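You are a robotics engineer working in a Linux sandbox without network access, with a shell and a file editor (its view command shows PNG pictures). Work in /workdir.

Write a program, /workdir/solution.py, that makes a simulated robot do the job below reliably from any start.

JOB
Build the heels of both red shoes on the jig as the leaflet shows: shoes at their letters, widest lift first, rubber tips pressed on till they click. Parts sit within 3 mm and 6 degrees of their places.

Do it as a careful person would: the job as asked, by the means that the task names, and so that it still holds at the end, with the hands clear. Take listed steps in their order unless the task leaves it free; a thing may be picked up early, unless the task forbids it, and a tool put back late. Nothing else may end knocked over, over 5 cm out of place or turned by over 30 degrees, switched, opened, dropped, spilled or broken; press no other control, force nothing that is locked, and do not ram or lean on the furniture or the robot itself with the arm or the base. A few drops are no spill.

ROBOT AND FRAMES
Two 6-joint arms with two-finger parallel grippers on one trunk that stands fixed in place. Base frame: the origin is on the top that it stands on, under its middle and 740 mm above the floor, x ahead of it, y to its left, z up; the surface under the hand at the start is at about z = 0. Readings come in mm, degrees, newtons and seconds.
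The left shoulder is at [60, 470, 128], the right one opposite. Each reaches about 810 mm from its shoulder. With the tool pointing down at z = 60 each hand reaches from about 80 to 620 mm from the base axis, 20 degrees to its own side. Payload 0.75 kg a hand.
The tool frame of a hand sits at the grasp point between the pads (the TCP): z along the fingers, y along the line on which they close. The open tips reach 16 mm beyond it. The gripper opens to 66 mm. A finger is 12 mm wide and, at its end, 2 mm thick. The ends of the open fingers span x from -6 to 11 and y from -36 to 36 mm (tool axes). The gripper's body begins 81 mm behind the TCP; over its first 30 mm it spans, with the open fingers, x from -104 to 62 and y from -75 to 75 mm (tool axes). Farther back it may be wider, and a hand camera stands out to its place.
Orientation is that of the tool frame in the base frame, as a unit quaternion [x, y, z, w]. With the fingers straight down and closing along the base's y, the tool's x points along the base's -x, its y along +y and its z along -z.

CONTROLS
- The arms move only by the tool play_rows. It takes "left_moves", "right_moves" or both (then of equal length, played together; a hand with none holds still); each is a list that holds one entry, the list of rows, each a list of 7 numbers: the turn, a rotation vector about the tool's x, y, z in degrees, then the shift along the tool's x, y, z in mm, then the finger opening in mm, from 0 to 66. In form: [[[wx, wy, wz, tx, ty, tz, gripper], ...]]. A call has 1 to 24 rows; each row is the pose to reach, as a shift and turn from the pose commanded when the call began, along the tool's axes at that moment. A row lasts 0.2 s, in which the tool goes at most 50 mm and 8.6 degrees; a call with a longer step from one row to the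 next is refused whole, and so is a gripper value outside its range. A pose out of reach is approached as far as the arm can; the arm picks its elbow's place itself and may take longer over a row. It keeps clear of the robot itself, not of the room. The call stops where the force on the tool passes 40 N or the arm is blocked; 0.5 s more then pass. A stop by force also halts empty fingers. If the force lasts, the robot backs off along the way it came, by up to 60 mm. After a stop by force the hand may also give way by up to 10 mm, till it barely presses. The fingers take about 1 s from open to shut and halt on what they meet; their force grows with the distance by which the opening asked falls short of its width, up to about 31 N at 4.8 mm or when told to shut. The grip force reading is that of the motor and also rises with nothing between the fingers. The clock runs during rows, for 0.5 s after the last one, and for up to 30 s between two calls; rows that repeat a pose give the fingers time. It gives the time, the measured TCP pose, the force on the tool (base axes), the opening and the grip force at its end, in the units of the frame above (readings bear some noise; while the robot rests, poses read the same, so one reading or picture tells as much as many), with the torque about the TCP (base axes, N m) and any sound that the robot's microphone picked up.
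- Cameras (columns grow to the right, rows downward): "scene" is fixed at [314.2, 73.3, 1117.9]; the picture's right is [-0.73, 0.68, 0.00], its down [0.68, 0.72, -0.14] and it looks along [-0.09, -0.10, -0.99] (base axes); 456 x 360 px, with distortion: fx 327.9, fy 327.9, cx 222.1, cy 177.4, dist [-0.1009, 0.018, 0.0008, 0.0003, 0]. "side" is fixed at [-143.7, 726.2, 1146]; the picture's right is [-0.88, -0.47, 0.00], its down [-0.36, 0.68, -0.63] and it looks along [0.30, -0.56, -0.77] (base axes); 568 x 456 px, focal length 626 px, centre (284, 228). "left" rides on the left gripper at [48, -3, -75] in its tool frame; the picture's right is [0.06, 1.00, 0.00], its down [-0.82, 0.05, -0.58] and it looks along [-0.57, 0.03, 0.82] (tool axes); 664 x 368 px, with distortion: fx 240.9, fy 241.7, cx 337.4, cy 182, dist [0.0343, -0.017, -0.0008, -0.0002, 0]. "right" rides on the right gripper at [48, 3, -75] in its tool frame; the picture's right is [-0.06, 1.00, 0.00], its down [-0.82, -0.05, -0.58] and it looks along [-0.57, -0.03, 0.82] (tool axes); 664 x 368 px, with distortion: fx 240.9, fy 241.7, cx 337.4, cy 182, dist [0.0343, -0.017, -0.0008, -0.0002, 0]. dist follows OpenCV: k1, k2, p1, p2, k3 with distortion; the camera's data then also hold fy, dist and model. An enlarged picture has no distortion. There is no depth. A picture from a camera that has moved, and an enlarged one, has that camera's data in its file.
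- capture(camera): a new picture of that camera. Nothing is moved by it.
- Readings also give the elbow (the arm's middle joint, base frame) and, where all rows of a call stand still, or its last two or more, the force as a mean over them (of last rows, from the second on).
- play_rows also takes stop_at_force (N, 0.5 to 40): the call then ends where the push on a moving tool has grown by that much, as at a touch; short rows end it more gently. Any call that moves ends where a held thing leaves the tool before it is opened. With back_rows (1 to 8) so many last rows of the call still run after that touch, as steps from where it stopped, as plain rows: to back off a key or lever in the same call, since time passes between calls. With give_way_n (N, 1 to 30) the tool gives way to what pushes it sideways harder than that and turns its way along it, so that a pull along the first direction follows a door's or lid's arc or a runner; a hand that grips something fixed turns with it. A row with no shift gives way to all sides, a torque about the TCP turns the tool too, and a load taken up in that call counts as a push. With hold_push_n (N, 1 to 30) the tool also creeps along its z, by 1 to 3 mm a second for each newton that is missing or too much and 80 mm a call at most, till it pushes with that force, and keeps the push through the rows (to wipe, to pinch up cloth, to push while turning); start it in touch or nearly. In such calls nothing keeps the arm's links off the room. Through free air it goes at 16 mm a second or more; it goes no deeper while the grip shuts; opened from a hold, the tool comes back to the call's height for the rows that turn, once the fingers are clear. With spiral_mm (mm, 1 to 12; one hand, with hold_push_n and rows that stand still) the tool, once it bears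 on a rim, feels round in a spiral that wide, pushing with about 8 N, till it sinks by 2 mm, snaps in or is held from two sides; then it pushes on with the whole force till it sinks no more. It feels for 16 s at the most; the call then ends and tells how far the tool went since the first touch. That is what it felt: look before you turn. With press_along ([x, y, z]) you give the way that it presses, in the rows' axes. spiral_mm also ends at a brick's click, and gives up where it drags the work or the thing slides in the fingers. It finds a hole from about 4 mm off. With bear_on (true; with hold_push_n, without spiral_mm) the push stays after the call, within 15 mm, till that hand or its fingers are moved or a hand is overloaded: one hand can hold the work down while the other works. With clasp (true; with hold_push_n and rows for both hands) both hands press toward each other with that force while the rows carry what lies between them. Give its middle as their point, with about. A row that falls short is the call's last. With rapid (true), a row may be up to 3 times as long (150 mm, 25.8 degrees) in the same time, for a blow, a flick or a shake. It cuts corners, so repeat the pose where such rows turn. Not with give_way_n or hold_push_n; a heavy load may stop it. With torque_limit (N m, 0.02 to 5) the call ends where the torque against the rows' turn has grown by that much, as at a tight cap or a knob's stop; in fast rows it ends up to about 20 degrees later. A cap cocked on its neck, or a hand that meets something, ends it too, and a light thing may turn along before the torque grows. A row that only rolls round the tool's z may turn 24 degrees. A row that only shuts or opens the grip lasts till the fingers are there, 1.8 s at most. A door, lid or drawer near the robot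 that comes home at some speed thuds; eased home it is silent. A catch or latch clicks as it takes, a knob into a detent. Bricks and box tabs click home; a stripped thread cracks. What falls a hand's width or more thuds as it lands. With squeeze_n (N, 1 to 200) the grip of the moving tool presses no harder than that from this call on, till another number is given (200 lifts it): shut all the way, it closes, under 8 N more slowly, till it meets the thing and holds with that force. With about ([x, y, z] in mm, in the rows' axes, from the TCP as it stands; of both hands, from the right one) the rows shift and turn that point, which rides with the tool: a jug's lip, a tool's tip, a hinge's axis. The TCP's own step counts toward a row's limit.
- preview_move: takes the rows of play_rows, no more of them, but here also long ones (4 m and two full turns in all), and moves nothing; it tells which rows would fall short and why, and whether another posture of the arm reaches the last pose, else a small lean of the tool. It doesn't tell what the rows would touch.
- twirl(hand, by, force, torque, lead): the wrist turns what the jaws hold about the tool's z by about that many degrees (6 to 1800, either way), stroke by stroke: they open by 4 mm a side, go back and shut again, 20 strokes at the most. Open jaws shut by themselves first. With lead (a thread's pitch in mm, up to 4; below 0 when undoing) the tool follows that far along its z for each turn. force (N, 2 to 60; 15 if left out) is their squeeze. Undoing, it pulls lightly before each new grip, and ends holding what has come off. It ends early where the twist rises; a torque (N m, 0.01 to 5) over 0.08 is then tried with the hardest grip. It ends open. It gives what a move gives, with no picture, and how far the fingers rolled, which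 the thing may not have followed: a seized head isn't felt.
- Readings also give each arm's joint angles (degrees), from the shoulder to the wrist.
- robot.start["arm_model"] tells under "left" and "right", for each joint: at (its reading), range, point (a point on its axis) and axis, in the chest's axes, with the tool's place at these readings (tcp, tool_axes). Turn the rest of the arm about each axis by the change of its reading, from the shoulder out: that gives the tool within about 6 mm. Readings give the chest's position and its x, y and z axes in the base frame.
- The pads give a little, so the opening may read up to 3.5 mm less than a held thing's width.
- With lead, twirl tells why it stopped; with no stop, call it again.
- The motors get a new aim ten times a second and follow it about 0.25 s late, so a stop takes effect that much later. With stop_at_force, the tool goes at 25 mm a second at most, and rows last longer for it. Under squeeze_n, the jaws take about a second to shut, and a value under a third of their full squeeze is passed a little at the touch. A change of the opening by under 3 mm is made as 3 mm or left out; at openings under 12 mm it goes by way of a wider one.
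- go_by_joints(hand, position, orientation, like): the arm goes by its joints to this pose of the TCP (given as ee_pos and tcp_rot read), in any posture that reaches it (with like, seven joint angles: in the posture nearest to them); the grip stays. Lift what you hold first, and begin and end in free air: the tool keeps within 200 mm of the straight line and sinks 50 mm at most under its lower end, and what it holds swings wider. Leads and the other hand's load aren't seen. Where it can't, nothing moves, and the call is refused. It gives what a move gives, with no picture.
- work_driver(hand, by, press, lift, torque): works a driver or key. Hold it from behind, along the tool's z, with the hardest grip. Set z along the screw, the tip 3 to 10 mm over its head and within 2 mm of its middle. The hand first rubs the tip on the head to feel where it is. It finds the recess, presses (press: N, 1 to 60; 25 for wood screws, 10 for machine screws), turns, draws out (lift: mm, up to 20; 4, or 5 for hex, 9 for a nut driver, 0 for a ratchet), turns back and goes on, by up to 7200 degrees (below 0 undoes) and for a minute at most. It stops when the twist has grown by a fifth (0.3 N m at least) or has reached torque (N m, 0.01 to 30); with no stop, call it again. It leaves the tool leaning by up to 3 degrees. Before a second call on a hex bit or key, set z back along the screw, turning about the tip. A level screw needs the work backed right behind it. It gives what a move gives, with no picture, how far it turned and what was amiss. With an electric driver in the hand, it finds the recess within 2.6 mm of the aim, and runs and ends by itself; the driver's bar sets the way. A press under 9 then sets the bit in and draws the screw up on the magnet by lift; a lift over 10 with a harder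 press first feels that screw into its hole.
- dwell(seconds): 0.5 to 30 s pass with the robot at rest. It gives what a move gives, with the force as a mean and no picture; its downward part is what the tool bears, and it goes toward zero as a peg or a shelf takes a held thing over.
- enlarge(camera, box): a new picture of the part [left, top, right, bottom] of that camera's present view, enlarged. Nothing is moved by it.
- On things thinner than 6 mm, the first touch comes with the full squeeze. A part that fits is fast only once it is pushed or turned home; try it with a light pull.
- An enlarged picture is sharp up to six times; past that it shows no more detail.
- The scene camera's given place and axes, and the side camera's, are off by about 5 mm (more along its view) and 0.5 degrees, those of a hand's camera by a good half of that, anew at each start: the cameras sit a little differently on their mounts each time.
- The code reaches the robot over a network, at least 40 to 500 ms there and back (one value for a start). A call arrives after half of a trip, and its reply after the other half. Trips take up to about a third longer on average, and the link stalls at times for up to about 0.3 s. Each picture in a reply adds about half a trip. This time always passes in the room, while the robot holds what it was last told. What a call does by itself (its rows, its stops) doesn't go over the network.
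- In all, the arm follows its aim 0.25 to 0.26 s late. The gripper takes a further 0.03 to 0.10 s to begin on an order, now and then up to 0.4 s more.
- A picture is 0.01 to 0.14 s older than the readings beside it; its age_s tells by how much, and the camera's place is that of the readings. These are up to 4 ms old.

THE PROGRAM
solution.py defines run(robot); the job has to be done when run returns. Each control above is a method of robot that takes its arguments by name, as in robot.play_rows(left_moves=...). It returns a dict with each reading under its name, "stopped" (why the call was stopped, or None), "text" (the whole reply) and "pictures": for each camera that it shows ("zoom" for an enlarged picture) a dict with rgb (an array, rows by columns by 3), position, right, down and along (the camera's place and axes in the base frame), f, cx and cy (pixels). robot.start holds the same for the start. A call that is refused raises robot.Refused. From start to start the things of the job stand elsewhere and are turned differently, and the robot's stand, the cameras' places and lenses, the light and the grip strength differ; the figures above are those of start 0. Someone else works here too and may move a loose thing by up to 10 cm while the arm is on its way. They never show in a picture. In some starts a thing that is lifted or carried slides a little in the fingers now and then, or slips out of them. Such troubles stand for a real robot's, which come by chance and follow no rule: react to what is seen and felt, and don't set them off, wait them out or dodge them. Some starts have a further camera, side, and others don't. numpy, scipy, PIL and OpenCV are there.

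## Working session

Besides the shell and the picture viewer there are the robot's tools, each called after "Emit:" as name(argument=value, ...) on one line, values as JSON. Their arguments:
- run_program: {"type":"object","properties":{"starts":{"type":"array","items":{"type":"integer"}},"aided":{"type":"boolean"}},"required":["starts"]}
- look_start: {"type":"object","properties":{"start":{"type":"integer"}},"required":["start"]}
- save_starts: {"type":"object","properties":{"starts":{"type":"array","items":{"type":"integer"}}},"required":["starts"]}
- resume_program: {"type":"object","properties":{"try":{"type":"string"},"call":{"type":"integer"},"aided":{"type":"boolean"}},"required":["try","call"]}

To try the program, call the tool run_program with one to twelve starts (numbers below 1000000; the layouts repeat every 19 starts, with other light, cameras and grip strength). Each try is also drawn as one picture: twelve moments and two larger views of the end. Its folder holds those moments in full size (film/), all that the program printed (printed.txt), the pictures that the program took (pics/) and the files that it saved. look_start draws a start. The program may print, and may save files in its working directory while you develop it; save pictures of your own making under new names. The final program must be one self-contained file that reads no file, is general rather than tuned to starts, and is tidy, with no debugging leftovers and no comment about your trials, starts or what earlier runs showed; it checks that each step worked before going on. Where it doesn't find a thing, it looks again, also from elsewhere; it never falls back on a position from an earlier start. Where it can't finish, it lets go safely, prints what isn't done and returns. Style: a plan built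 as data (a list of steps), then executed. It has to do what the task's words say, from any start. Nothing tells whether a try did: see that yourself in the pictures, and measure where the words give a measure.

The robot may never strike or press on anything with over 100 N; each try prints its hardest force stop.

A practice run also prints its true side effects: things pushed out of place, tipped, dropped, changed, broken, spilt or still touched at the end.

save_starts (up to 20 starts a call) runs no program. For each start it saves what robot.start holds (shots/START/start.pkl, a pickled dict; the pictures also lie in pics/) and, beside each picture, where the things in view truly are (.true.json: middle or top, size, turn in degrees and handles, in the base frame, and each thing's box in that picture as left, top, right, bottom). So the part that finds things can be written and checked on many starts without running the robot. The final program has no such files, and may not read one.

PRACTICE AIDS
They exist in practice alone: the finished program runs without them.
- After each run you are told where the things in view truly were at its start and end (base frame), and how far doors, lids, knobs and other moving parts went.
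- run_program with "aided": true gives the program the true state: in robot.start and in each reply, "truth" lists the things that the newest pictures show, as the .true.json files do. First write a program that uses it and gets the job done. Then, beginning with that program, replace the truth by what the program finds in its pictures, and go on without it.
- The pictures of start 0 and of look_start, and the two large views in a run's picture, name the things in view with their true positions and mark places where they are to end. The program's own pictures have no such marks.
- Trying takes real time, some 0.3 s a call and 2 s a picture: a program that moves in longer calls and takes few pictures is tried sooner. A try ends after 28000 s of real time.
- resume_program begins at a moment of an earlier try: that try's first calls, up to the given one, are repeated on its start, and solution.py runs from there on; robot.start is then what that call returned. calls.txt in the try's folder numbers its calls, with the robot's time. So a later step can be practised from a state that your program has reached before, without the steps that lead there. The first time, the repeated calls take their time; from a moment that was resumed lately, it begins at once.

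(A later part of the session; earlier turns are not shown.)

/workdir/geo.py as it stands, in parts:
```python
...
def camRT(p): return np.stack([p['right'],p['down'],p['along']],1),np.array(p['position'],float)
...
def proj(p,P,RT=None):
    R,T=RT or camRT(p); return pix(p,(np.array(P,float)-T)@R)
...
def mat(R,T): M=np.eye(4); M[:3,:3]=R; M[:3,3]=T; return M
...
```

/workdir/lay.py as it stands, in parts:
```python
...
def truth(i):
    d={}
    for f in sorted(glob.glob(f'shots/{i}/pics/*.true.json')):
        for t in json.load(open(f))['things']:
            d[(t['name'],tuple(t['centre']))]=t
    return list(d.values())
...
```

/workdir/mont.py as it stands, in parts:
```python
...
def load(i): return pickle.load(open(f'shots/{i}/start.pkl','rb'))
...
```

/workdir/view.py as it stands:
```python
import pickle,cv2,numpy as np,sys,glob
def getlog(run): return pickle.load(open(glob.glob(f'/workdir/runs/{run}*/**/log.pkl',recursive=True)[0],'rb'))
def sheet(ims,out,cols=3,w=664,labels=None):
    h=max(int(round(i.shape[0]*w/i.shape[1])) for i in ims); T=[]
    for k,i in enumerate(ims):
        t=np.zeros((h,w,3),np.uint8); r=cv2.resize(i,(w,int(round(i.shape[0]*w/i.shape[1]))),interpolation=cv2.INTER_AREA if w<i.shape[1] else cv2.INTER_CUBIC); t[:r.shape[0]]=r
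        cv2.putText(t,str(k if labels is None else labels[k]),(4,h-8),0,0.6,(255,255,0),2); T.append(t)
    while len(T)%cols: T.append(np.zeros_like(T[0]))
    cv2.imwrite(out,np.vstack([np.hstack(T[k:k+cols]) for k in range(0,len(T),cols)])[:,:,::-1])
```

View /workdir/start0/pics/000_side.png

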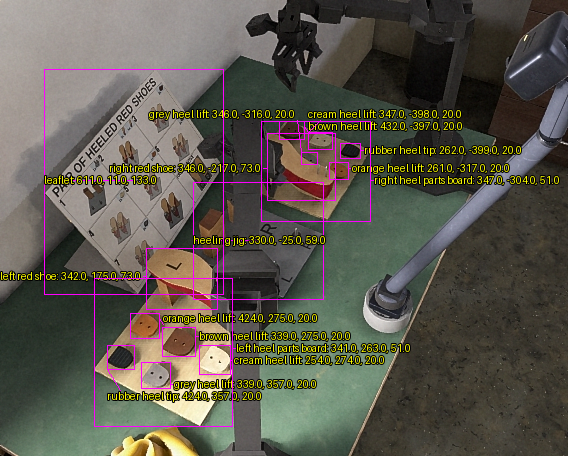

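```bash
cd /workdir; python -c "
from view import *
L=[e for e in getlog('005')['log'] if e['kind']=='pic']
P=[(i,e) for i,e in enumerate(L) if e['box'] is None]
print([(i,e['left_ee_pos']) for i,e in P])
sheet([e['pic']['rgb'] for i,e in P[:12]],'tmp/a.png',3,600,[i for i,e in P[:12]])
sheet([e['pic']['rgb'] for i,e in P[12:27]],'tmp/b.png',3,600,[i for i,e in P[12:27]])
"; cat fitsole.py fitrest.py fitfing.py; cat shots/0/pics/000_scene.true.json | head -c 1500
```

```text
[(0, [342.2, 186.7, 269.2]), (2, [290.8, 184.4, 176.0]), (4, [299.3, 237.4, 187.8]), (6, [296.3, 241.4, 242.7]), (7, [262.9, 308.1, 141.4]), (9, [347.4, 301.5, 142.8]), (11, [357.2, 366.5, 101.6]), (13, [431.6, 367.4, 104.1]), (15, [431.8, 312.3, 172.0]), (17, [342.5, 439.3, 121.5]), (20, [344.5, 420.4, 55.6]), (23, [336.9, 392.7, 126.7]), (25, [333.8, 314.1, 249.2]), (27, [262.6, 311.6, 189.6]), (29, [203.9, 291.6, 119.9]), (31, [173.6, 190.8, 115.1]), (33, [168.9, 114.9, 182.7]), (34, [204.4, 84.9, 104.3]), (36, [300.9, 63.9, 117.0]), (38, [328.4, 59.8, 181.7]), (40, [261.3, 49.8, 184.4]), (42, [201.3, 36.8, 77.2]), (45, [252.8, 64.6, 85.5]), (47, [250.6, 41.0, 184.1]), (48, [379.4, 62.9, 178.3]), (50, [399.2, 97.5, 183.1]), (53, [298.3, 306.1, 250.6]), (54, [252.9, 346.3, 51.8]), (56, [252.3, 346.8, 50.7]), (58, [251.0, 347.6, 50.5]), (60, [250.9, 347.7, 50.3]), (62, [250.9, 347.6, 50.1])]
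from ba0 import *
x,RT=pickle.load(open('tmp/ba1.pkl','rb'))
O=[258.2,173.8,0.41]; Z0=96
XS=np.array([-30,-27.8,-24.2,-19,-12,-4,4,14,24,34,44,54,64,74,84,94,104,114,124,134,146,158,170,182,190,197.])
yl=np.array([7.7,13.9,18.2,21.7,24.2,26.1,26.7,26.4,25.8,24.5,23.4,22.4,21.9,23.8,26.5,30.3,34.3,38.2,40.3,40.6,40.0,39.0,36.8,34.0,31.3,23.0])+1.3
yr=np.array([-10.4,-16.5,-20.9,-24.3,-26.8,-28.7,-29.3,-29.0,-28.9,-29.5,-30.5,-31.5,-31.9,-33.0,-35.5,-37.8,-39.3,-41.0,-41.4,-40.2,-38.2,-35.6,-32.1,-28.2,-24.4,-16.1])+1.3
zz=np.array([0.4,0.5,0.5,0.5,0.5,0.4,0.4,0.5,0.4,0.8,3.2,7.1,12.1,17.6,23.1,28.1,31.8,34.0,34.4,34.5,34.4,34.5,34.4,34.1,34.6,34.3])-.5
n=len(XS); v=np.r_[yl,yr,zz,3.3,0,0,132.85,10.8,25.7,18.8,4.5]; v0=v.copy()
def sole(v):
    xs=XS.copy(); xs[0]+=v[3*n+1]; xs[-1]+=v[3*n+2]
    V=np.r_[np.c_[xs,v[n:2*n],v[2*n:3*n]],np.c_[xs,v[:n],v[2*n:3*n]][::-1]]; W=np.roll(V,-1,0)
    P=np.concatenate([V+(W-V)*t for t in(.17,.5,.83)]); T=np.tile((W-V)/np.linalg.norm(W-V,axis=1)[:,None],(3,1))
    l,lt=Lshape(*v[3*n+3:],0); l[:,2]=np.interp(l[:,0],XS,v[2*n:3*n]); 
    return place(np.r_[P,l]+[0,0,Z0],O),place(np.r_[T,lt],O,0),len(P)
def pts(v,e,rt,low=None):
    P,T,k=sole(v); N=np.c_[T[:,1],-T[:,0],0*T[:,0]]
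    if low is None: low=(((rt[1]-P)*N).sum(1)>0)&(np.arange(len(P))<k)
    return P-np.c_[0*P[:,:2],low*v[3*n]],T,low
U=[(k,e) for k,e in enumerate(ALL) if k in RT and RT[k][1][2]>140]
dz={k:np.zeros(6) for k,e in U}
for it,Lr in enumerate((3,2,2,2,1.5,1.5)):
    H=np.zeros((len(v),)*2); g=np.zeros(len(v)); rs=[]
    for k,e in U:
        p=e['pic']; z=p['f']/241; rt=moved(RT[k],dz[k]); P,T,low=pts(v,e,rt); ok=vis(p,P,rt,OCC[3:])
        d=rt[1]-P; sl=np.interp(P[:,0]-260,[35,50,105,118],[0,.5,.5,0]); ok&=(d[:,2]-sl*d[:,0])/np.linalg.norm(d,axis=1)>0.25
        if ok.sum()<10: continue
        u,nn=normals(p,P[ok],T[ok],rt); t,gr=edges(e['img'],u,nn,int(Lr*z+.9),sig=Lr*z*.8); u2=u+nn*t[:,None]
        f=lambda v,rt=rt:((proj(p,pts(v,e,rt,low)[0][ok],rt)-u2)*nn).sum(1)/max(1,z/1.5)
        r=f(v); w=(gr>.06)/(1+(r/(Lr/4))**2)/.3**2
        J=np.array([(f(v+1e-2*np.eye(len(v))[i])-r)/1e-2 for i in range(len(v))]).T
        Jc=np.array([(f(v,moved(rt,1e-4*np.eye(6)[i]))-r)/1e-4 for i in range(6)]).T
        Pc=np.diag(1/np.r_[[.0015]*3,[.4]*3]**2); Hc=Jc.T@(Jc*w[:,None])+Pc; B=J.T@(Jc*w[:,None]); gc=Jc.T@(w*r)+Pc@dz[k]
        H+=J.T@(J*w[:,None])-B@np.linalg.solve(Hc,B.T); g-=J.T@(w*r)-B@np.linalg.solve(Hc,gc); rs.append(r[gr>.06])
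        if it>1: dz[k]=dz[k]-np.linalg.solve(Hc,gc)
    H+=np.eye(len(v))/9; g-=(v-v0)/9; v=v+np.linalg.solve(H,g); print(np.median(abs(np.concatenate(rs)))*1.48)
print(np.c_[XS,v[:n],v[n:2*n],v[2*n:3*n]].round(1).T.tolist()); print(v[3*n:])
out=[]
for k in (1,3,26,28,37,39):
    e=ALL[k]; rt=moved(RT[k],dz[k]); im=e['pic']['rgb'].copy()
    for u in proj(e['pic'],pts(v,e,rt)[0],rt): cv2.circle(im,tuple(np.int32(u*16)),14,(0,0,255),-1,cv2.LINE_AA,4)
    for u in proj(e['pic'],place(np.array([[s*10,0,Z0+h] for s in(-1,1) for h in(0,33)]),O),rt): cv2.circle(im,tuple(np.int32(u*16)),14,(255,0,255),-1,cv2.LINE_AA,4)
    out.append(im)
sheet(out,'tmp/a.png',cols=2,w=900)
pickle.dump((v,{k:moved(RT[k],dz[k]) for k in dz}),open('tmp/sole.pkl','wb'))
from ba0 import *
x,RT=pickle.load(open('tmp/ba1.pkl','rb')); RT.update(pickle.load(open('tmp/sole.pkl','rb'))[1])
for e in ALL: e['img']=cv2.GaussianBlur(e['pic']['rgb'].astype(np.float32),(0,0),0.7)/100
def seg(a,b,n): a,b=np.array(a,float),np.array(b,float); return a+(b-a)*((np.arange(n)+.5)/n)[:,None],np.tile((b-a)/np.linalg.norm(b-a),(n,1))
def fit(fn,v,views,Ls=(4,3,2,2),sg=2):
    v=np.array(v,float); v0=v.copy()
    for Lr in Ls:
        H=np.eye(len(v))/sg**2; g=-H@(v-v0); rs=[]
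        for e,rt in views:
            p=e['pic']; z=p['f']/241; P,T,ok=fn(v,e,rt)
            if ok.sum()<2: continue
            u,nn=normals(p,P[ok],T[ok],rt); t,gr=edges(e['img'],u,nn,int(Lr*z+.9),sig=Lr*z*.8); u2=u+nn*t[:,None]
            f=lambda v:((proj(p,fn(v,e,rt)[0][ok],rt)-u2)*nn).sum(1)/max(1,z/1.5)
            r=f(v); w=(gr>.05)/(1+(r/(Lr/4))**2)/.3**2; J=np.array([(f(v+1e-2*np.eye(len(v))[i])-r)/1e-2 for i in range(len(v))]).T
            H+=J.T@(J*w[:,None]); g-=J.T@(w*r); rs.append(r[gr>.05])
        v=v+np.linalg.solve(H,g)
    print(v.round(2).tolist(),(np.median(abs(np.concatenate(rs)))*1.48).round(2)); return v
def cat(L): return np.concatenate([l[0] for l in L]),np.concatenate([l[1] for l in L])
if __name__=='__main__':
    V=[(ALL[k],RT[k]) for k in RT]
    def rest(v,e,rt):
        L=[];ok=[]
        for (x0,x1,y0,y1) in ((v[0],v[1],v[2],v[3]),(v[0],v[1],v[4],v[5])):
            for xx,sx in((x0,-1),(x1,1)):
                for yy,sy in((y0,-1),(y1,1)):
                    s=seg([330+xx,-25+yy,14],[330+xx,-25+yy,105],8); d=rt[1]-s[0]; L.append(s); ok.append((d[:,0]*sx>0)!=(d[:,1]*sy>0))
        P,T=cat(L); return P,T,np.concatenate(ok)&vis(e['pic'],P,rt,OCC[:3]+OCC[5:])
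    fit(rest,[72,102,25.5,81.5,-81.5,-25.5],V)
    def spin(v,e,rt):
        a=np.linspace(0,2*np.pi,24,endpoint=False); N=np.c_[np.cos(a),np.sin(a),0*a]; T=np.c_[-N[:,1],N[:,0],0*a]; L=[];ok=[]
        for y in (v[1],v[2]):
            for z,s in((v[4],-1),(v[5],1)):
                P=N*v[3]+[330+v[0],-25+y,z]; L.append((P,T)); ok.append(((rt[1]-P)*N).sum(1)*s>0)
        P,T=cat(L); return P,T,np.concatenate(ok)&vis(e['pic'],P,rt)
    fit(spin,[-74,52,-52,11,31.5,9],V,(2,2,1.5,1.5))
    # lifts
    XN=np.array([-28.75,-26.6,-22.9,-17.4,-9,2.3,25.4]); YN=np.array([7.7,13.3,18.3,22.1,25.1,26.3,25.75])
    for name,k,c,sx,sy,zt in(('brown',10,(0,12),1,1,23),('cream',8,(-85,12),.942,.931,23),('orange',16,(85,12),.886,.863,23),('grey',12,(0,94),.833,.798,23),('tip',14,(85,94),.78,.735,23.2)):
        def lift(v,e,rt):
            xs,ys=v[3:10],v[10:17]; Vx=np.r_[np.c_[xs,-ys],np.c_[xs,ys][::-1]]; L=[];ok=[]
            for j,(a,b) in enumerate(zip(Vx,np.roll(Vx,-1,0))):
                d=(b-a)/np.linalg.norm(b-a); N=np.array([d[1],-d[0],.15])
                for z,s,kk in((zt,-1,1),(16,1,1+v[17]/100)):
                    P,T=seg([*a*kk,z],[*b*kk,z],4 if np.linalg.norm(b-a)>9 else 2); P=place(place(P,v[:3])+[*c,0],x[18:21]); T=place(T,[0,0,v[2]+x[20]],0); L.append((P,T)); ok.append(((rt[1]-P)@N)*s>0)
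            if name!='tip':
                a=np.linspace(0,2*np.pi,16,endpoint=False); N=np.c_[np.cos(a),np.sin(a),0*a]; T=np.c_[-N[:,1],N[:,0],0*a]
                for s in(-10,10): L.append((place(place(N*v[18]+[s,0,23],v[:3])+[*c,0],x[18:21]),T)); ok.append(a>-1)
            P,T=cat(L); return P,T,np.concatenate(ok)&free(e['pic'],P,rt)
        print(name); fit(lift,[0,0,0,*XN*sx,*YN*sy,4,2.87],[(ALL[k],RT[k])]+([(ALL[19],RT[19])] if 0 else []),(2,1.5,1,1,.7),1)
    F=[e for e in A if e['tag'] and e['tag'][-2:] not in('f0','z0')]
    def camtool(e): return np.linalg.inv(mat(Rot.from_quat(e['left_tcp_rot']).as_matrix(),e['left_ee_pos']))@mat(*camRT(e['pic']))
    K=np.mean([camtool(e) for e in ALL],0); K[:3,:3]=Rot.from_matrix(K[:3,:3]).as_matrix(); K=K@xf(np.r_[np.radians(x[6:9]),x[9:12]]); K[1,3]-=.2
    def fing(v,e,rt):
        L=[]; g=e['left_width']/2
        for s in(-1,1):
            f=lambda a,b,c:[a,s*(g+b),c]
            L+=[seg(f(v[0],v[1],v[2]),f(v[3],v[4],v[5]),4),seg(f(v[3],v[4],v[5]),f(v[6],v[7],-25),12),seg(f(v[10],v[11],v[2]),f(v[8],v[9],-5),10)]
        P,T=cat(L); u=proj(e['pic'],P,rt); return P,T,(u[:,0]>3)&(u[:,0]<660)&(u[:,1]>3)&(u[:,1]<365)
    v=fit(fing,[8.2,0,16.3,-1.9,0,16.6,-12,1,11,12,8.2,1.2],[(e,(K[:3,:3],K[:3,3])) for e in F],(10,8,6,4,3,2,1.5,1),3)
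    out=[]
    for e in (F[0],F[1],F[4],F[5]):
        im=e['pic']['rgb'].copy()
        for u in proj(e['pic'],fing(v,e,(K[:3,:3],K[:3,3]))[0],(K[:3,:3],K[:3,3])): cv2.circle(im,tuple(np.int32(u*16)),20,(0,255,255),-1,cv2.LINE_AA,4)
        out.append(im)
    acc=[]
    for c,ks in (((208,240,-95,-63),(64+18,64+20,64+21,64+23,45,47)),((310,352,-98,-56),(6,27,53,25,64-10,64+1-10))):
        ims=[ortho(ALL[k]['pic'],9,*c,12,RT[k]) for k in ks if k in RT and vis(ALL[k]['pic'],np.array([[a,b,9.] for a in c[:2] for b in c[2:]]),RT[k]).all()]; print(len(ims))
        if ims:
            im=np.uint8(np.clip(np.mean(ims,0)*2,0,255))
            for t in range(0,500,60): cv2.line(im,(t,0),(t,600),(0,160,255),1); cv2.line(im,(0,t),(600,t),(0,160,255),1)
            cv2.imwrite(f'tmp/R{len(acc)}.png',im); acc.append(np.pad(im,((0,504-im.shape[0]),(0,664-im.shape[1]),(0,0))))
    sheet(out+acc,'tmp/a.png',cols=2)
from ba0 import *
x,RT=pickle.load(open('tmp/ba1.pkl','rb'))
F=[e for e in A if e['tag']]
def camtool(e):
    T=mat(Rot.from_quat(e['left_tcp_rot']).as_matrix(),e['left_ee_pos']); return np.linalg.inv(T)@mat(*camRT(e['pic']))
Ks=np.array([camtool(e) for e in ALL]); K=Ks.mean(0); K[:3,:3]=Rot.from_matrix(K[:3,:3]).as_matrix(); print(K.round(4),Rot.from_matrix(K[:3,:3]).as_quat())
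Kt=K@xf(np.r_[np.radians(x[6:9]),x[9:12]]); print(Kt[:3,3])
# clicked (zoom): near corner inner, far corner inner, near outer
C={66:[(64,77),(76,145),(557,106),(540,170)],50:[(126,80),(133,147),(497,103),(484,167)],36:[(179,83),(183,149),(446,100),(436,164)],20:[(239,87),(240,152),(387,97),(380,161)]}
def tri(pts):
    def f(v): return np.concatenate([proj(e['pic'],[[v[0],s*(g/2)+v[1]*s+v[3],v[2]]],(Kt[:3,:3],Kt[:3,3]))[0]-u for e,g,s,u in pts])
    s=least_squares(f,[0,0,10,0]); return s.x.round(2),s.fun.std().round(2)
Z={int(e['tag'][2:]):e for e in F if e['tag'][1]=='z'}; W={int(e['tag'][1:]):e for e in F if e['tag'][1]!='z'}
for j in (0,1): print(tri([(Z[g],g,s,np.array(C[g][j+(s+1)])) for g in C for s in(-1,1)]))
# plain pictures: notch on top silhouette, inner far edge bottom, lobe
print('notch',tri([(W[66],66,-1,(85,165)),(W[50],50,-1,(127,169)),(W[36],36,-1,(146,168)),(W[66],66,1,(568,190)),(W[50],50,1,(533,190))]))
print('hole apex',tri([(W[g],g,s,u) for g,s,u in((66,-1,(138,359)),(50,-1,(176,360)),(36,-1,(208,361)),(20,-1,(246,361)))]))
sheet([cv2.resize(W[g]['pic']['rgb'],None,fx=1.5,fy=1.5) for g in(66,50)],'tmp/a.png',cols=2,w=996)
for g in (66,50,36,20):
    im=W[g]['pic']['rgb'].astype(float); m=(im[...,0]<110)&(im.max(2)-im.min(2)<22); print(g,[(v,[int(u) for u in np.nonzero(np.diff(m[v].astype(int)))[0]][:40:1]) for v in (175,)])
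{"time_s": 0.0, "things": [{"name": "heeling jig", "centre": [330.0, -25.0, 59.0], "size": [200.0, 240.0, 118.0], "yaw": -90.0, "tilt": 0, "foot_top_z": [0.0, 118.0], "box": [154, 160, 239, 251]}, {"name": "left red shoe", "centre": [342.0, 175.0, 73.0], "size": [226.0, 80.0, 114.0], "yaw": 0.0, "tilt": 0, "foot_top_z": [16.0, 130.0], "box": [208, 228, 269, 289]}, {"name": "brown heel lift", "centre": [339.0, 275.0, 20.0], "size": [56.0, 55.0, 7.0], "yaw": 1.0, "tilt": 0, "foot_top_z": [16.0, 23.0], "box": [248, 265, 268, 286]}, {"name": "cream heel lift", "centre": [254.0, 274.0, 20.0], "size": [53.0, 51.0, 7.0], "yaw": 1.0, "tilt": 0, "foot_top_z": [16.0, 23.0], "box": [267, 248, 286, 266]}, {"name": "orange heel lift", "centre": [424.0, 275.0, 20.0], "size": [50.0, 47.0, 7.0], "yaw": 1.0, "tilt": 0, "foot_top_z": [16.0, 23.0], "box": [230, 284, 249, 302]}, {"name": "grey heel lift", "centre": [339.0, 357.0, 20.0], "size": [46.0, 44.0, 7.0], "yaw": 1.0, "tilt": 0, "foot_top_z": [16.0, 23.0], "box": [268, 285, 285, 302]}, {"name": "right red shoe", "centre": [346.0, -217.0, 73.0], "size": [226.0, 80.0, 114.0], "yaw": 1.0, "tilt": 0, "foot_top_z": [16.0, 130.0], "box": [118, 136, 182, 190]}, {"name": "brown heel lift", "centre": [432.0, -397.0, 20.0], "size": [56.0, 55.0, 7.0], "yaw": 1.0, "tilt": 0, "foot_top_z": [16.0, 23.0], "box": [95, 138, 114, 157]}, {"name": "cream heel lift", "centre": [347.0, -398.0, 20.0], "size": [53.0, 51.0, 7.0], "yaw": 1.0, "tilt": 0, "foot_top_
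```

View /workdir/tmp/a.png

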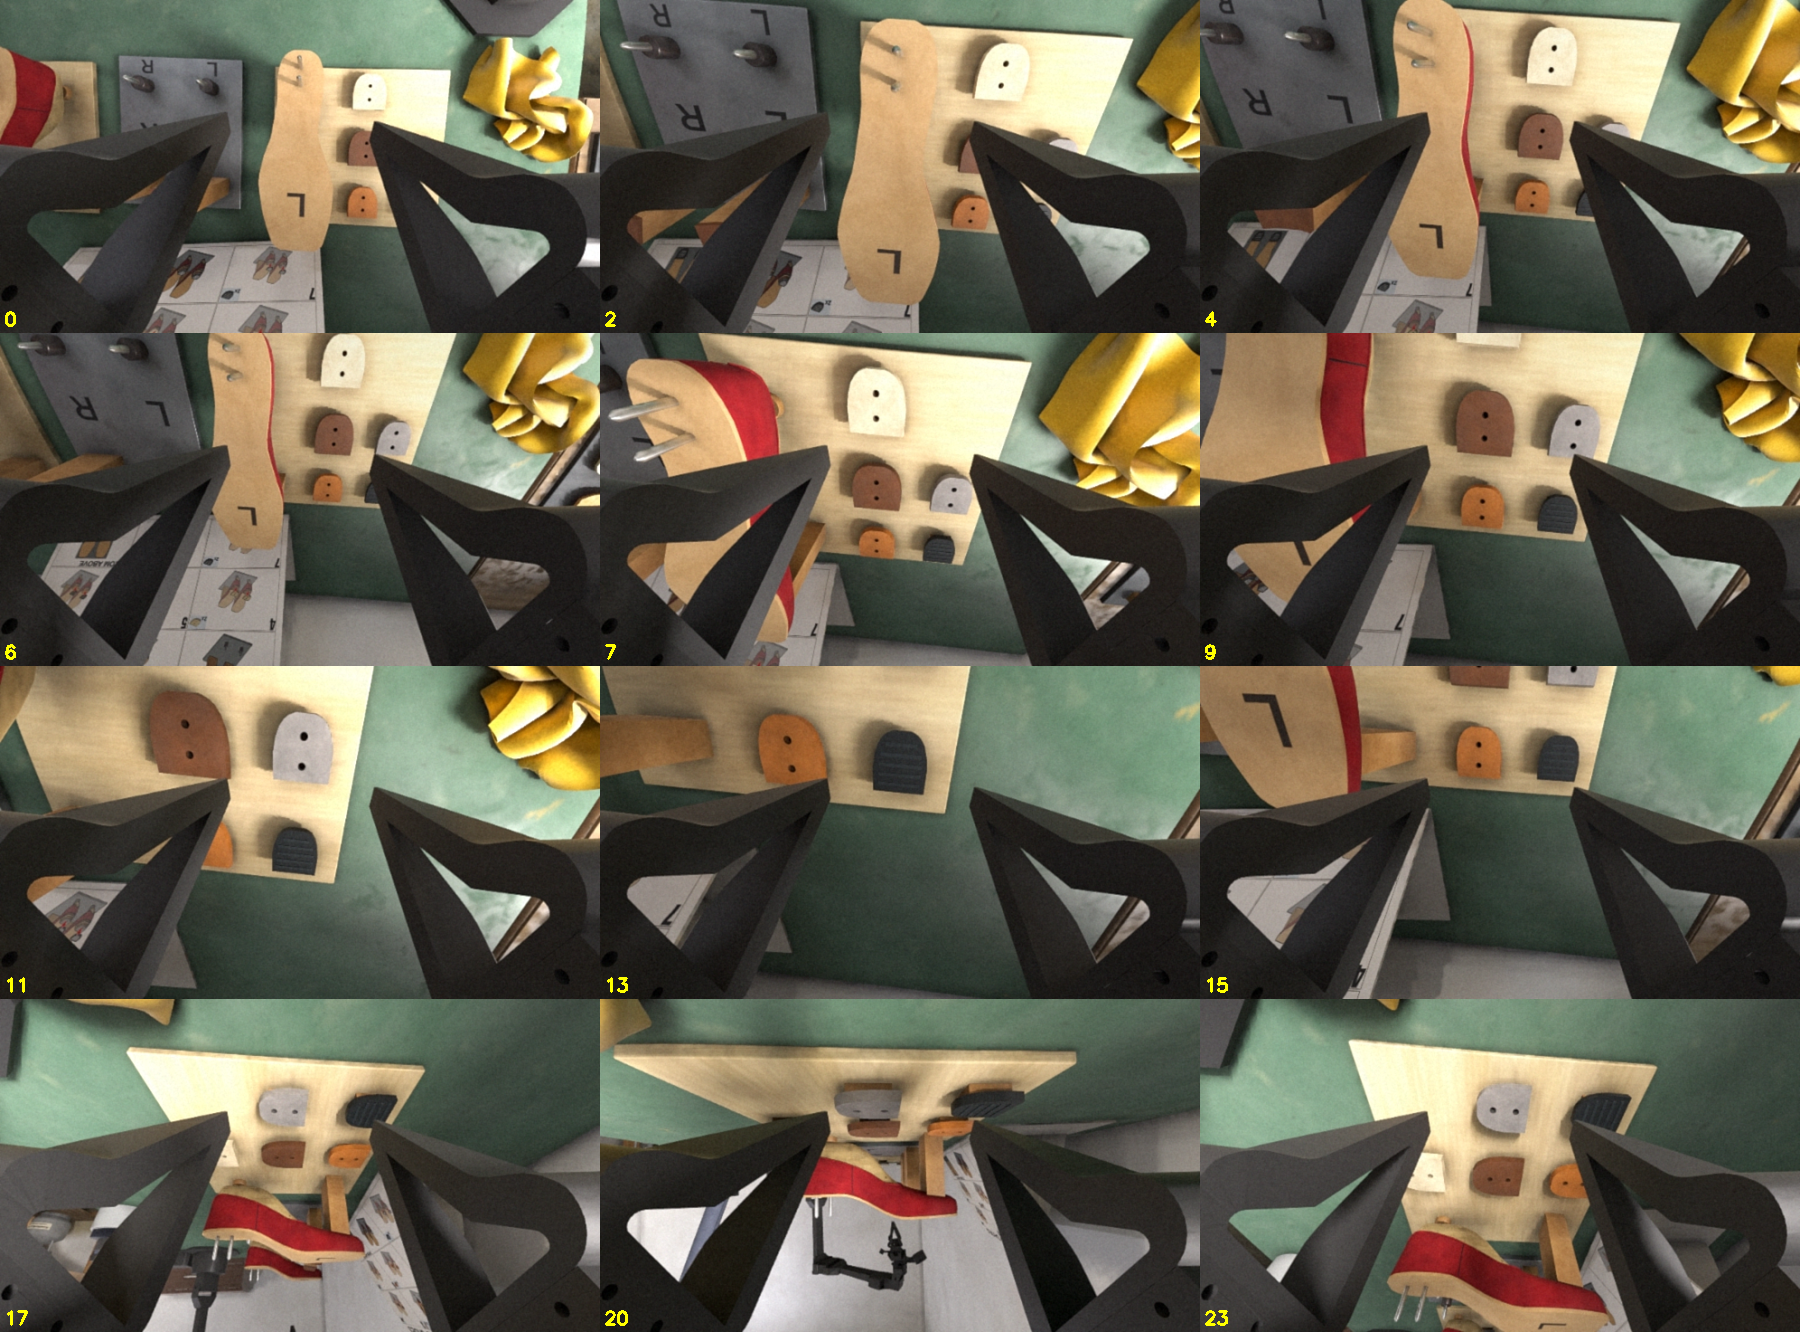

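View /workdir/tmp/b.png

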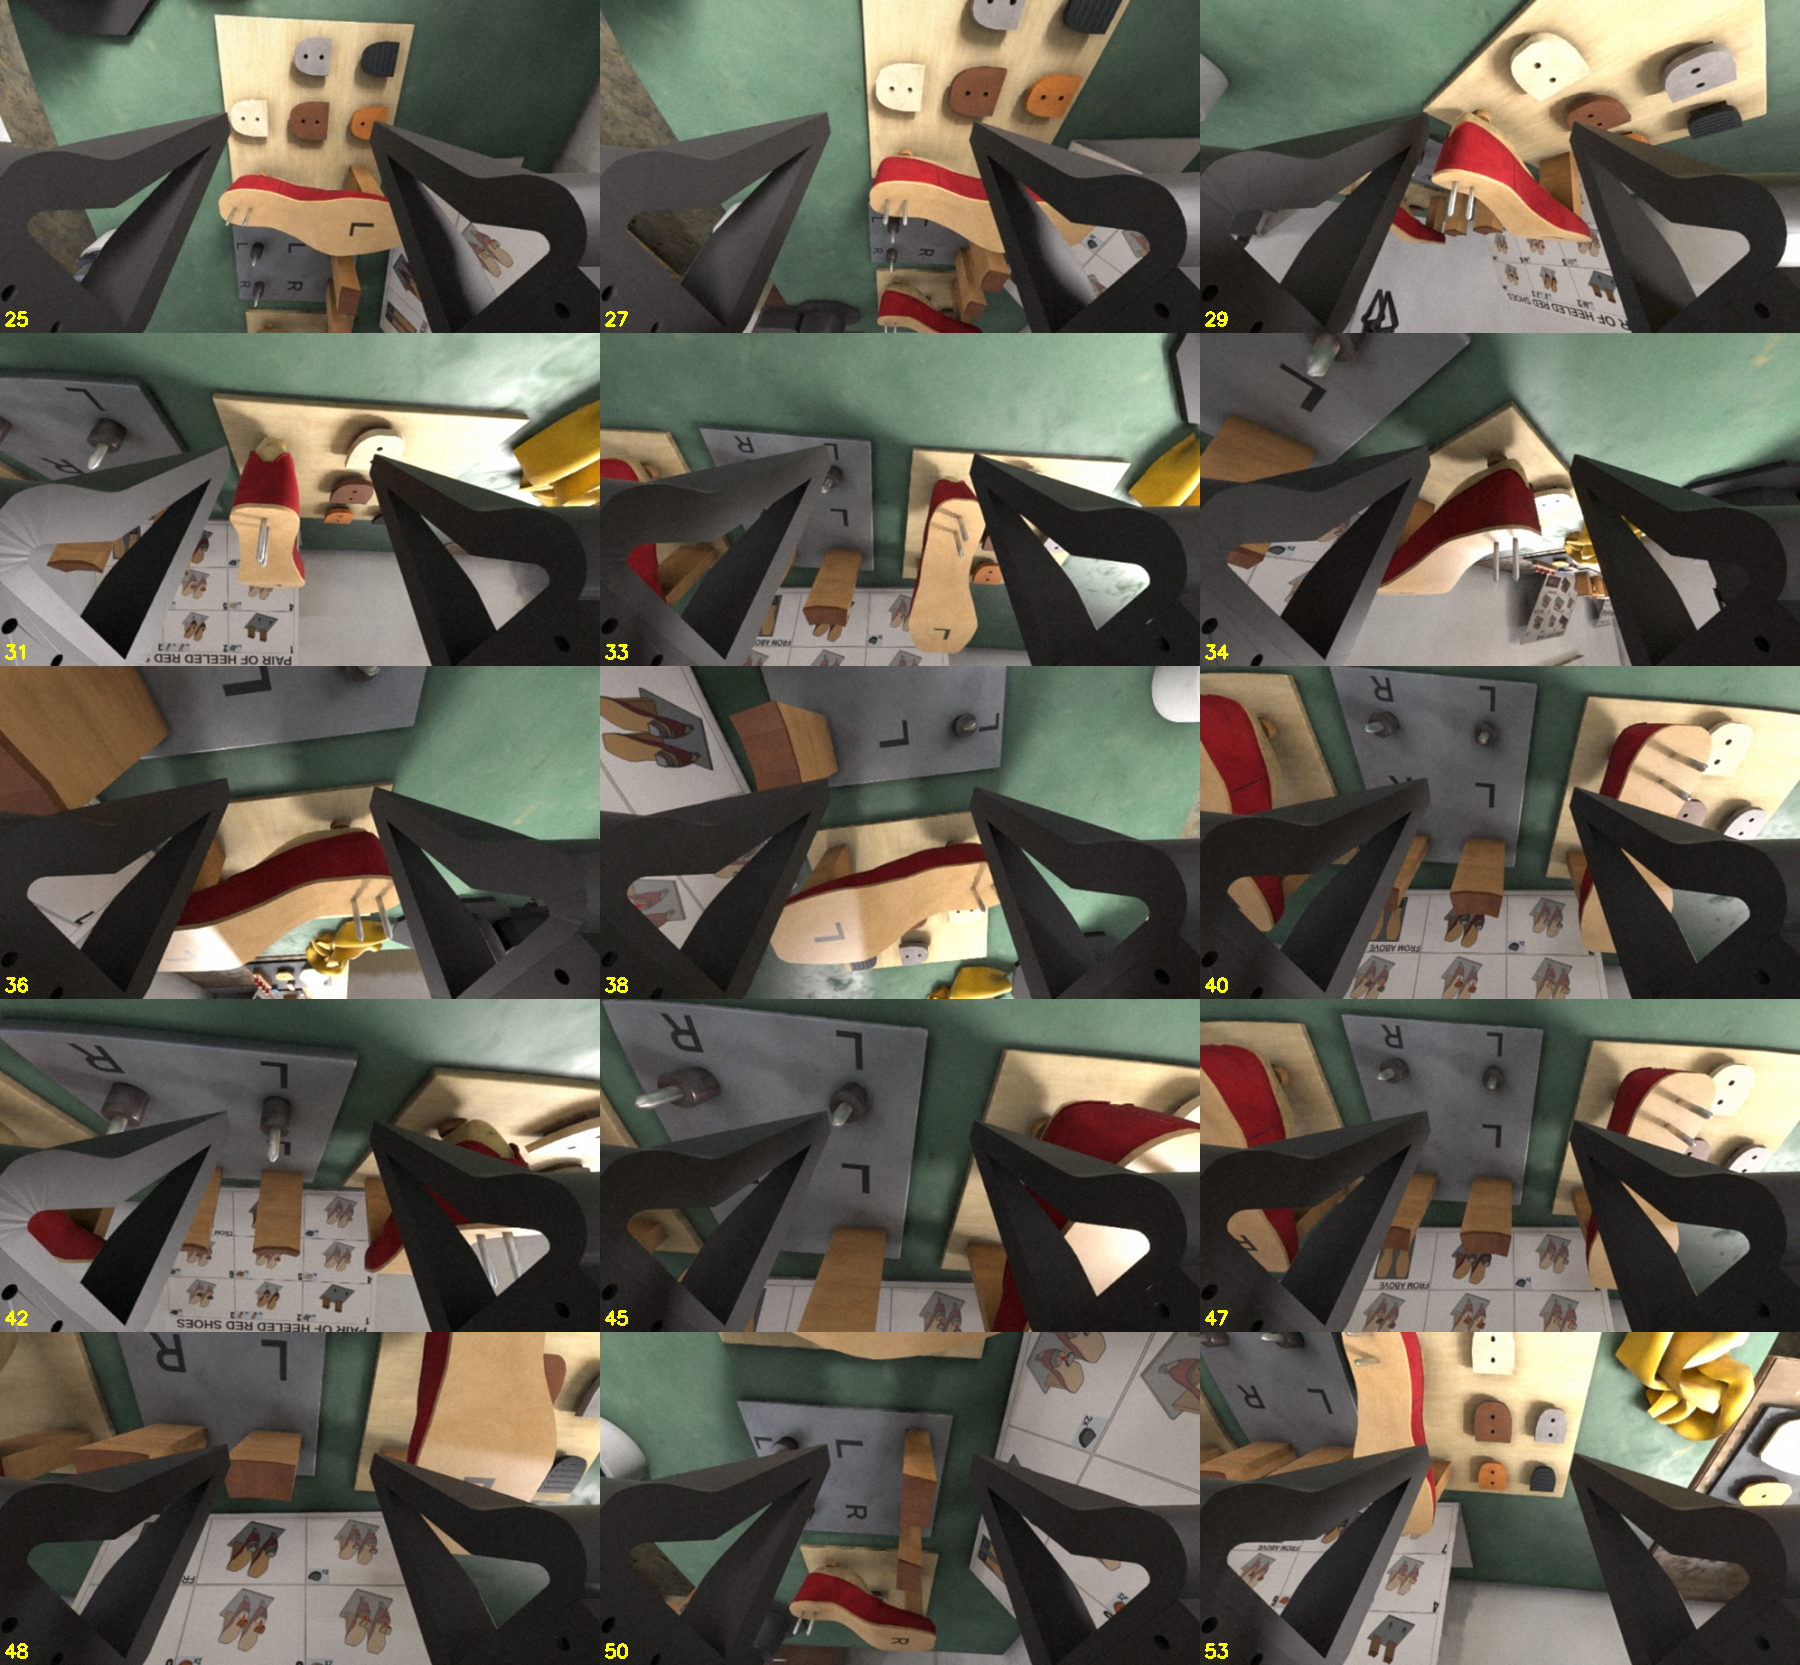

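```bash
cd /workdir; cat > t7.py <<'E'
from geo import *; from lay import truth; from mont import load
import collections
np.set_printoptions(precision=2,suppress=True,linewidth=170)
C=collections.defaultdict(list)
for i in range(19):
    s=load(i); T=truth(i)
    for c in('scene','side'):
        if c not in s['pictures']: continue
        p=s['pictures'][c]; im=p['rgb'].astype(np.float32)
        def col(P):
            u=proj(p,P).astype(np.float32)
            if (u<2).any() or (u>np.array(im.shape[1::-1])-3).any(): return None
            v=cv2.remap(im,u[None,:,0],u[None,:,1],1)[0]
            return np.median(v,0) if np.median(abs(v-np.median(v,0)))<10 else None
        ring=np.array([[a,b,0] for a in(-9,0,9) for b in(-9,9)])
        for t in T:
            n=t['name']; c0=np.array(t['centre'],float); R=Rot.from_euler('z',t['yaw'],degrees=True)
            if 'lift' in n or 'tip' in n: v=col(c0+[0,0,3]+ring); n=n.split()[0]
            elif 'shoe' in n and t['tilt']<3: v=col(c0+[35,0,55]+ring); n='sole'
            elif 'jig' in n: v=col(c0+[-30,0,-50]+ring); n='jig'
            elif 'left heel parts' in n: v=col(c0+[-85,94,-43]+ring); n='board'
            else: continue
            if v is not None: C[n].append(v)
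for n,v in C.items():
    v=np.array(v); l=np.log(v+8); f=np.c_[l[:,0]-l[:,1],l[:,1]-l[:,2],v.max(1)]
    print(n,len(v),np.median(v,0),np.percentile(f,[8,25,50,75,92],axis=0).T.round(2).tolist())
s=load(3); print({k:v for k,v in s['pictures']['left'].items() if k!='rgb'}); print(s.keys()); print(s['arm_model']['right']); print(s['left_tcp_rot'])
for i in range(19):
    s=load(i); L=[t for t in truth(i) if t['name']=='leaflet']; p=s['pictures']['left']; q=s['pictures']['right']
    def K(h):
        M=np.linalg.inv(mat(Rot.from_quat(s[h+'_tcp_rot']).as_matrix(),s[h+'_ee_pos']))@mat(*camRT(s['pictures'][h])); return M[:3,3].round(1),M[:3,2].round(2)
    print(i,s['left_ee_pos'],s['right_ee_pos'],p['rgb'].shape[:2],round(p['f']),round(q['f']),*K('left'),[(t['centre'],t['size'],t['yaw']) for t in L][:1])
E
python t7.py; python -c "
from view import *
F=[e for e in getlog('005')['log'] if e['kind']=='pic' and e['tag'] and e['box'] is None]
sheet([e['pic']['rgb'] for e in F[1:]],'tmp/a.png',2,664,[e['tag'] for e in F[1:]])"
```

```text
Traceback (most recent call last):
  File "/workdir/t7.py", line 17, in <module>
    n=t['name']; c0=np.array(t['centre'],float); R=Rot.from_euler('z',t['yaw'],degrees=True)
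                                                                      ~^^^^^^^
KeyError: 'yaw'
```

View /workdir/tmp/a.png

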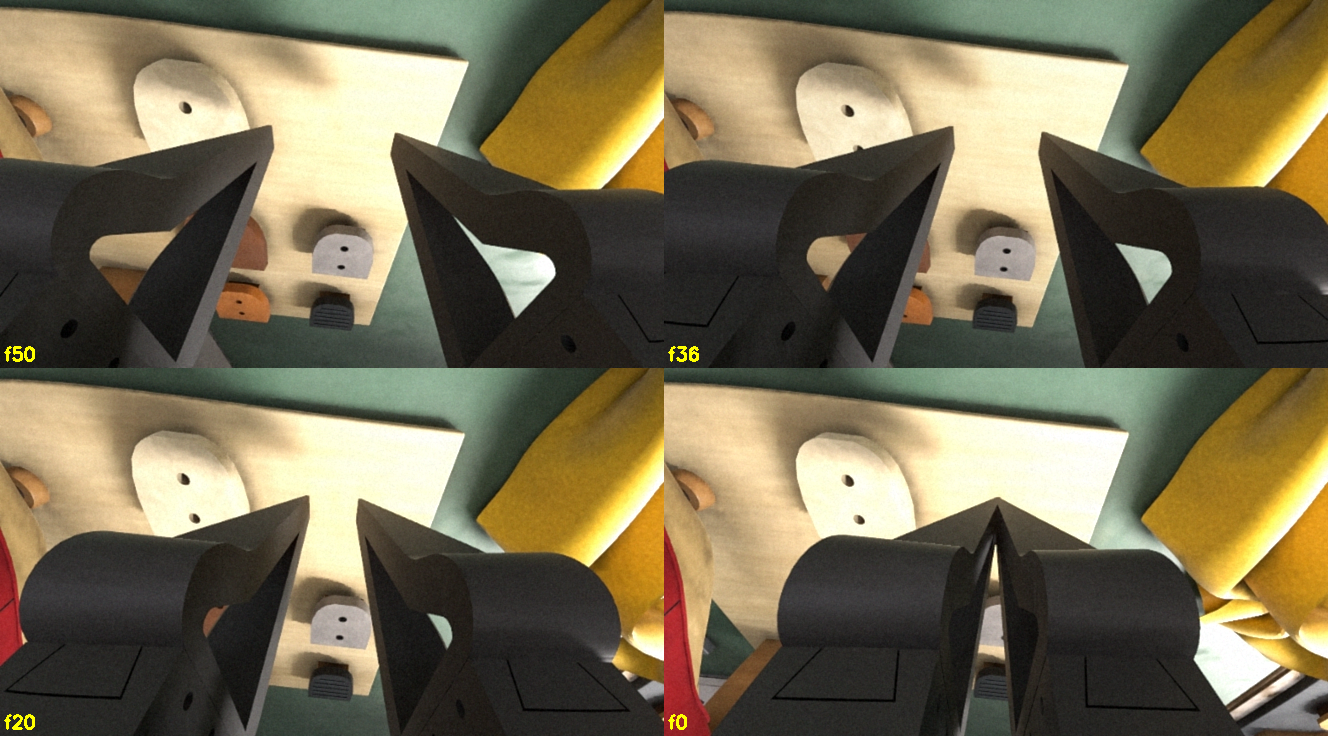

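```bash
cd /workdir; sed -i "s/; R=Rot.from_euler('z',t\['yaw'\],degrees=True)//; s/t\['yaw'\]/t.get('yaw')/" t7.py; python t7.py
```

```text
jig 32 [86.25 82.63 83.47] [[-0.04, -0.01, 0.02, 0.05, 0.2], [-0.06, -0.03, 0.01, 0.03, 0.11], [44.81, 77.65, 89.12, 104.65, 123.7]]
sole 62 [170.71 141.63 102.25] [[0.01, 0.12, 0.18, 0.22, 0.27], [-0.03, 0.12, 0.28, 0.32, 0.35], [57.45, 134.0, 170.71, 184.08, 225.06]]
brown 65 [82.86 55.97 40.6 ] [[0.07, 0.31, 0.35, 0.39, 0.73], [-0.05, 0.16, 0.25, 0.3, 0.32], [58.76, 74.72, 82.86, 95.02, 140.36]]
cream 64 [172.36 158.58 135.09] [[0.01, 0.05, 0.08, 0.11, 0.19], [-0.03, 0.13, 0.15, 0.19, 0.22], [73.07, 139.02, 172.36, 198.11, 243.43]]
orange 62 [148.14  90.65  46.34] [[0.24, 0.42, 0.46, 0.49, 0.57], [0.25, 0.5, 0.58, 0.62, 0.66], [99.7, 130.06, 148.14, 166.41, 191.76]]
grey 59 [115.61 107.28 101.93] [[-0.0, 0.03, 0.05, 0.09, 0.4], [-0.04, -0.0, 0.03, 0.06, 0.16], [75.95, 100.1, 115.61, 149.71, 191.39]]
rubber 59 [34.21 36.35 37.63] [[-0.1, -0.06, -0.04, 0.02, 0.08], [-0.07, -0.05, -0.02, 0.03, 0.09], [28.23, 34.41, 37.95, 48.6, 89.39]]
board 34 [194.65 174.41 134.34] [[0.0, 0.05, 0.1, 0.14, 0.52], [-0.05, 0.1, 0.21, 0.25, 0.28], [87.8, 170.72, 194.65, 236.09, 253.93]]
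{'position': array([238.8,  38.2, 340.9]), 'right': array([-0.05,  1.  ,  0.02]), 'down': array([0.82, 0.03, 0.57]), 'along': array([ 0.56,  0.05, -0.82]), 'f': 240.9, 'cx': 337.4, 'cy': 182.0, 'fy': 241.7, 'dist': array([ 0.03, -0.02, -0.  , -0.  ,  0.  ]), 'model': 'radial', 'age_s': 0.096}
dict_keys(['stopped', 'text', 'clock', 'left_ee_pos', 'left_tcp_rot', 'left_contact_force', 'left_torque', 'left_width', 'left_grip_force', 'left_joint angles', 'left_elbow', 'right_ee_pos', 'right_tcp_rot', 'right_contact_force', 'right_torque', 'right_width', 'right_grip_force', 'right_joint angles', 'right_elbow', 'chest position', 'chest axes', 'pictures', 'arm_model'])
{'at': [38.36, -2.37, 0.0, 92.28, 0.01, 91.18, 38.0], 'range': [[-175.0, 175.0], [-104.0, 70.0], [0.0, 0.0], [2.0, 178.0], [-175.0, 175.0], [-105.0, 126.0], [-175.0, 175.0]], 'point': [[60.0, -470.0, -48.0], [60.0, -470.0, 0.0], [60.0, -470.0, 0.0], [96.9, -440.8, 302.2], [253.7, -316.6, 302.6], [332.1, -254.6, 302.7], [330.6, -255.8, 198.0]], 'axis': [[0.0, 0.0, 1.0], [-0.6207, 0.7841, 0.0], [0.0, 0.0, 0.0], [-0.6207, 0.7841, 0.0], [0.7841, 0.6207, 0.0016], [-0.6207, 0.7841, 0.0001], [-0.015, -0.0117, -0.9998]], 'slides': [False, False, False, False, False, False, False], 'tcp': [329.2, -256.9, 103.0], 'tool_axes': [[-0.9999, -0.0054, 0.0143], [-0.0056, 0.9999, -0.0117], [-0.0142, -0.0117, -0.9998]]}
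[0.003, 1.0, 0.01, -0.005]
0 [286.3, 27.1, 228.2] [381.8, -321.0, 260.3] (368, 664) 241 241 [ 47.4  -3.  -74.6] [-0.58  0.04  0.82] [([611.0, 11.0, 133.0], [420.0, 193.0, 265.0], -85.0)]
1 [338.2, 100.5, 229.0] [325.1, -135.6, 229.4] (368, 664) 241 241 [ 47.6  -2.8 -74.7] [-0.57  0.03  0.82] [([614.0, -9.0, 133.0], [420.0, 193.0, 265.0], -94.0)]
2 [316.0, 157.8, 230.4] [313.9, -161.3, 230.4] (368, 664) 241 241 [ 47.5  -3.2 -74.4] [-0.57  0.04  0.82] [([636.0, 131.0, 133.0], [420.0, 193.0, 265.0], -93.0)]
3 [285.5, 41.9, 265.7] [329.2, -257.0, 231.1] (368, 664) 241 241 [ 47.4  -2.5 -74.8] [-0.57  0.03  0.82] [([632.0, -7.0, 133.0], [420.0, 193.0, 265.0], -90.0)]
4 [286.7, 33.6, 265.8] [343.3, -398.9, 254.4] (368, 664) 241 241 [ 47.4  -3.  -74.8] [-0.57  0.04  0.82] [([593.0, -130.0, 133.0], [420.0, 193.0, 265.0], -93.0)]
5 [333.7, 115.6, 229.3] [323.2, -142.1, 263.3] (368, 664) 241 241 [ 47.6  -3.  -74.9] [-0.57  0.03  0.82] [([639.0, -2.0, 133.0], [420.0, 193.0, 265.0], -89.0)]
6 [332.1, 121.0, 258.4] [313.9, -160.1, 230.0] (368, 664) 241 241 [ 48.2  -3.2 -74.3] [-0.57  0.04  0.82] [([629.0, 25.0, 133.0], [420.0, 193.0, 265.0], -93.0)]
7 [332.2, 119.9, 229.2] [316.5, -157.0, 265.8] (368, 664) 241 241 [ 47.5  -3.3 -74.8] [-0.57  0.03  0.82] [([594.0, 86.0, 133.0], [420.0, 193.0, 265.0], -90.0)]
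8 [281.7, 65.1, 280.5] [335.7, -249.4, 273.5] (368, 664) 241 241 [ 47.6  -2.6 -74.9] [-0.57  0.04  0.82] [([618.0, 92.0, 133.0], [420.0, 193.0, 265.0], -94.0)]
9 [345.6, 69.1, 228.4] [360.0, -210.6, 229.9] (368, 664) 241 241 [ 47.7  -3.2 -74.5] [-0.57  0.04  0.82] [([614.0, -22.0, 133.0], [420.0, 193.0, 265.0], -89.0)]
10 [287.6, -0.2, 227.6] [307.9, -284.0, 320.1] (368, 664) 241 241 [ 48.5  -2.6 -74.1] [-0.57  0.03  0.82] [([616.0, 50.0, 133.0], [420.0, 193.0, 265.0], -86.0)]
11 [336.9, 104.7, 228.5] [359.2, -212.3, 230.4] (368, 664) 241 241 [ 47.3  -3.4 -74.7] [-0.57  0.03  0.82] [([624.0, 59.0, 133.0], [420.0, 193.0, 265.0], -96.0)]
12 [333.7, 114.8, 228.7] [360.7, -209.9, 230.0] (368, 664) 241 241 [ 47.6  -2.6 -74.9] [-0.57  0.03  0.82] [([632.0, 36.0, 133.0], [420.0, 193.0, 265.0], -92.0)]
13 [277.8, 79.6, 279.5] [359.8, -211.0, 230.5] (368, 664) 241 241 [ 47.7  -2.7 -74.5] [-0.57  0.03  0.82] [([618.0, 93.0, 133.0], [420.0, 193.0, 265.0], -90.0)]
14 [314.9, 160.2, 230.2] [330.8, -118.5, 229.5] (368, 664) 241 241 [ 47.2  -3.  -74.7] [-0.57  0.04  0.82] [([610.0, 168.0, 133.0], [420.0, 193.0, 265.0], -97.0)]
15 [284.9, 46.6, 273.9] [299.4, -187.6, 270.1] (368, 664) 241 241 [ 47.7  -2.6 -74.5] [-0.57  0.03  0.82] [([625.0, -32.0, 133.0], [420.0, 193.0, 265.0], -90.0)]
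16 [348.8, 52.3, 228.1] [386.8, -332.4, 230.8] (368, 664) 241 241 [ 47.7  -3.2 -74.5] [-0.57  0.03  0.82] [([605.0, -48.0, 133.0], [420.0, 193.0, 265.0], -86.0)]
17 [394.7, 468.5, 223.6] [365.9, -326.6, 231.0] (368, 664) 241 241 [ 47.7  -2.8 -74.5] [-0.57  0.03  0.82] []
18 [339.3, 98.0, 229.0] [300.1, -186.7, 295.7] (368, 664) 241 241 [ 47.8  -3.  -74.5] [-0.57  0.04  0.82] [([602.0, 53.0, 133.0], [420.0, 193.0, 265.0], -91.0)]
```

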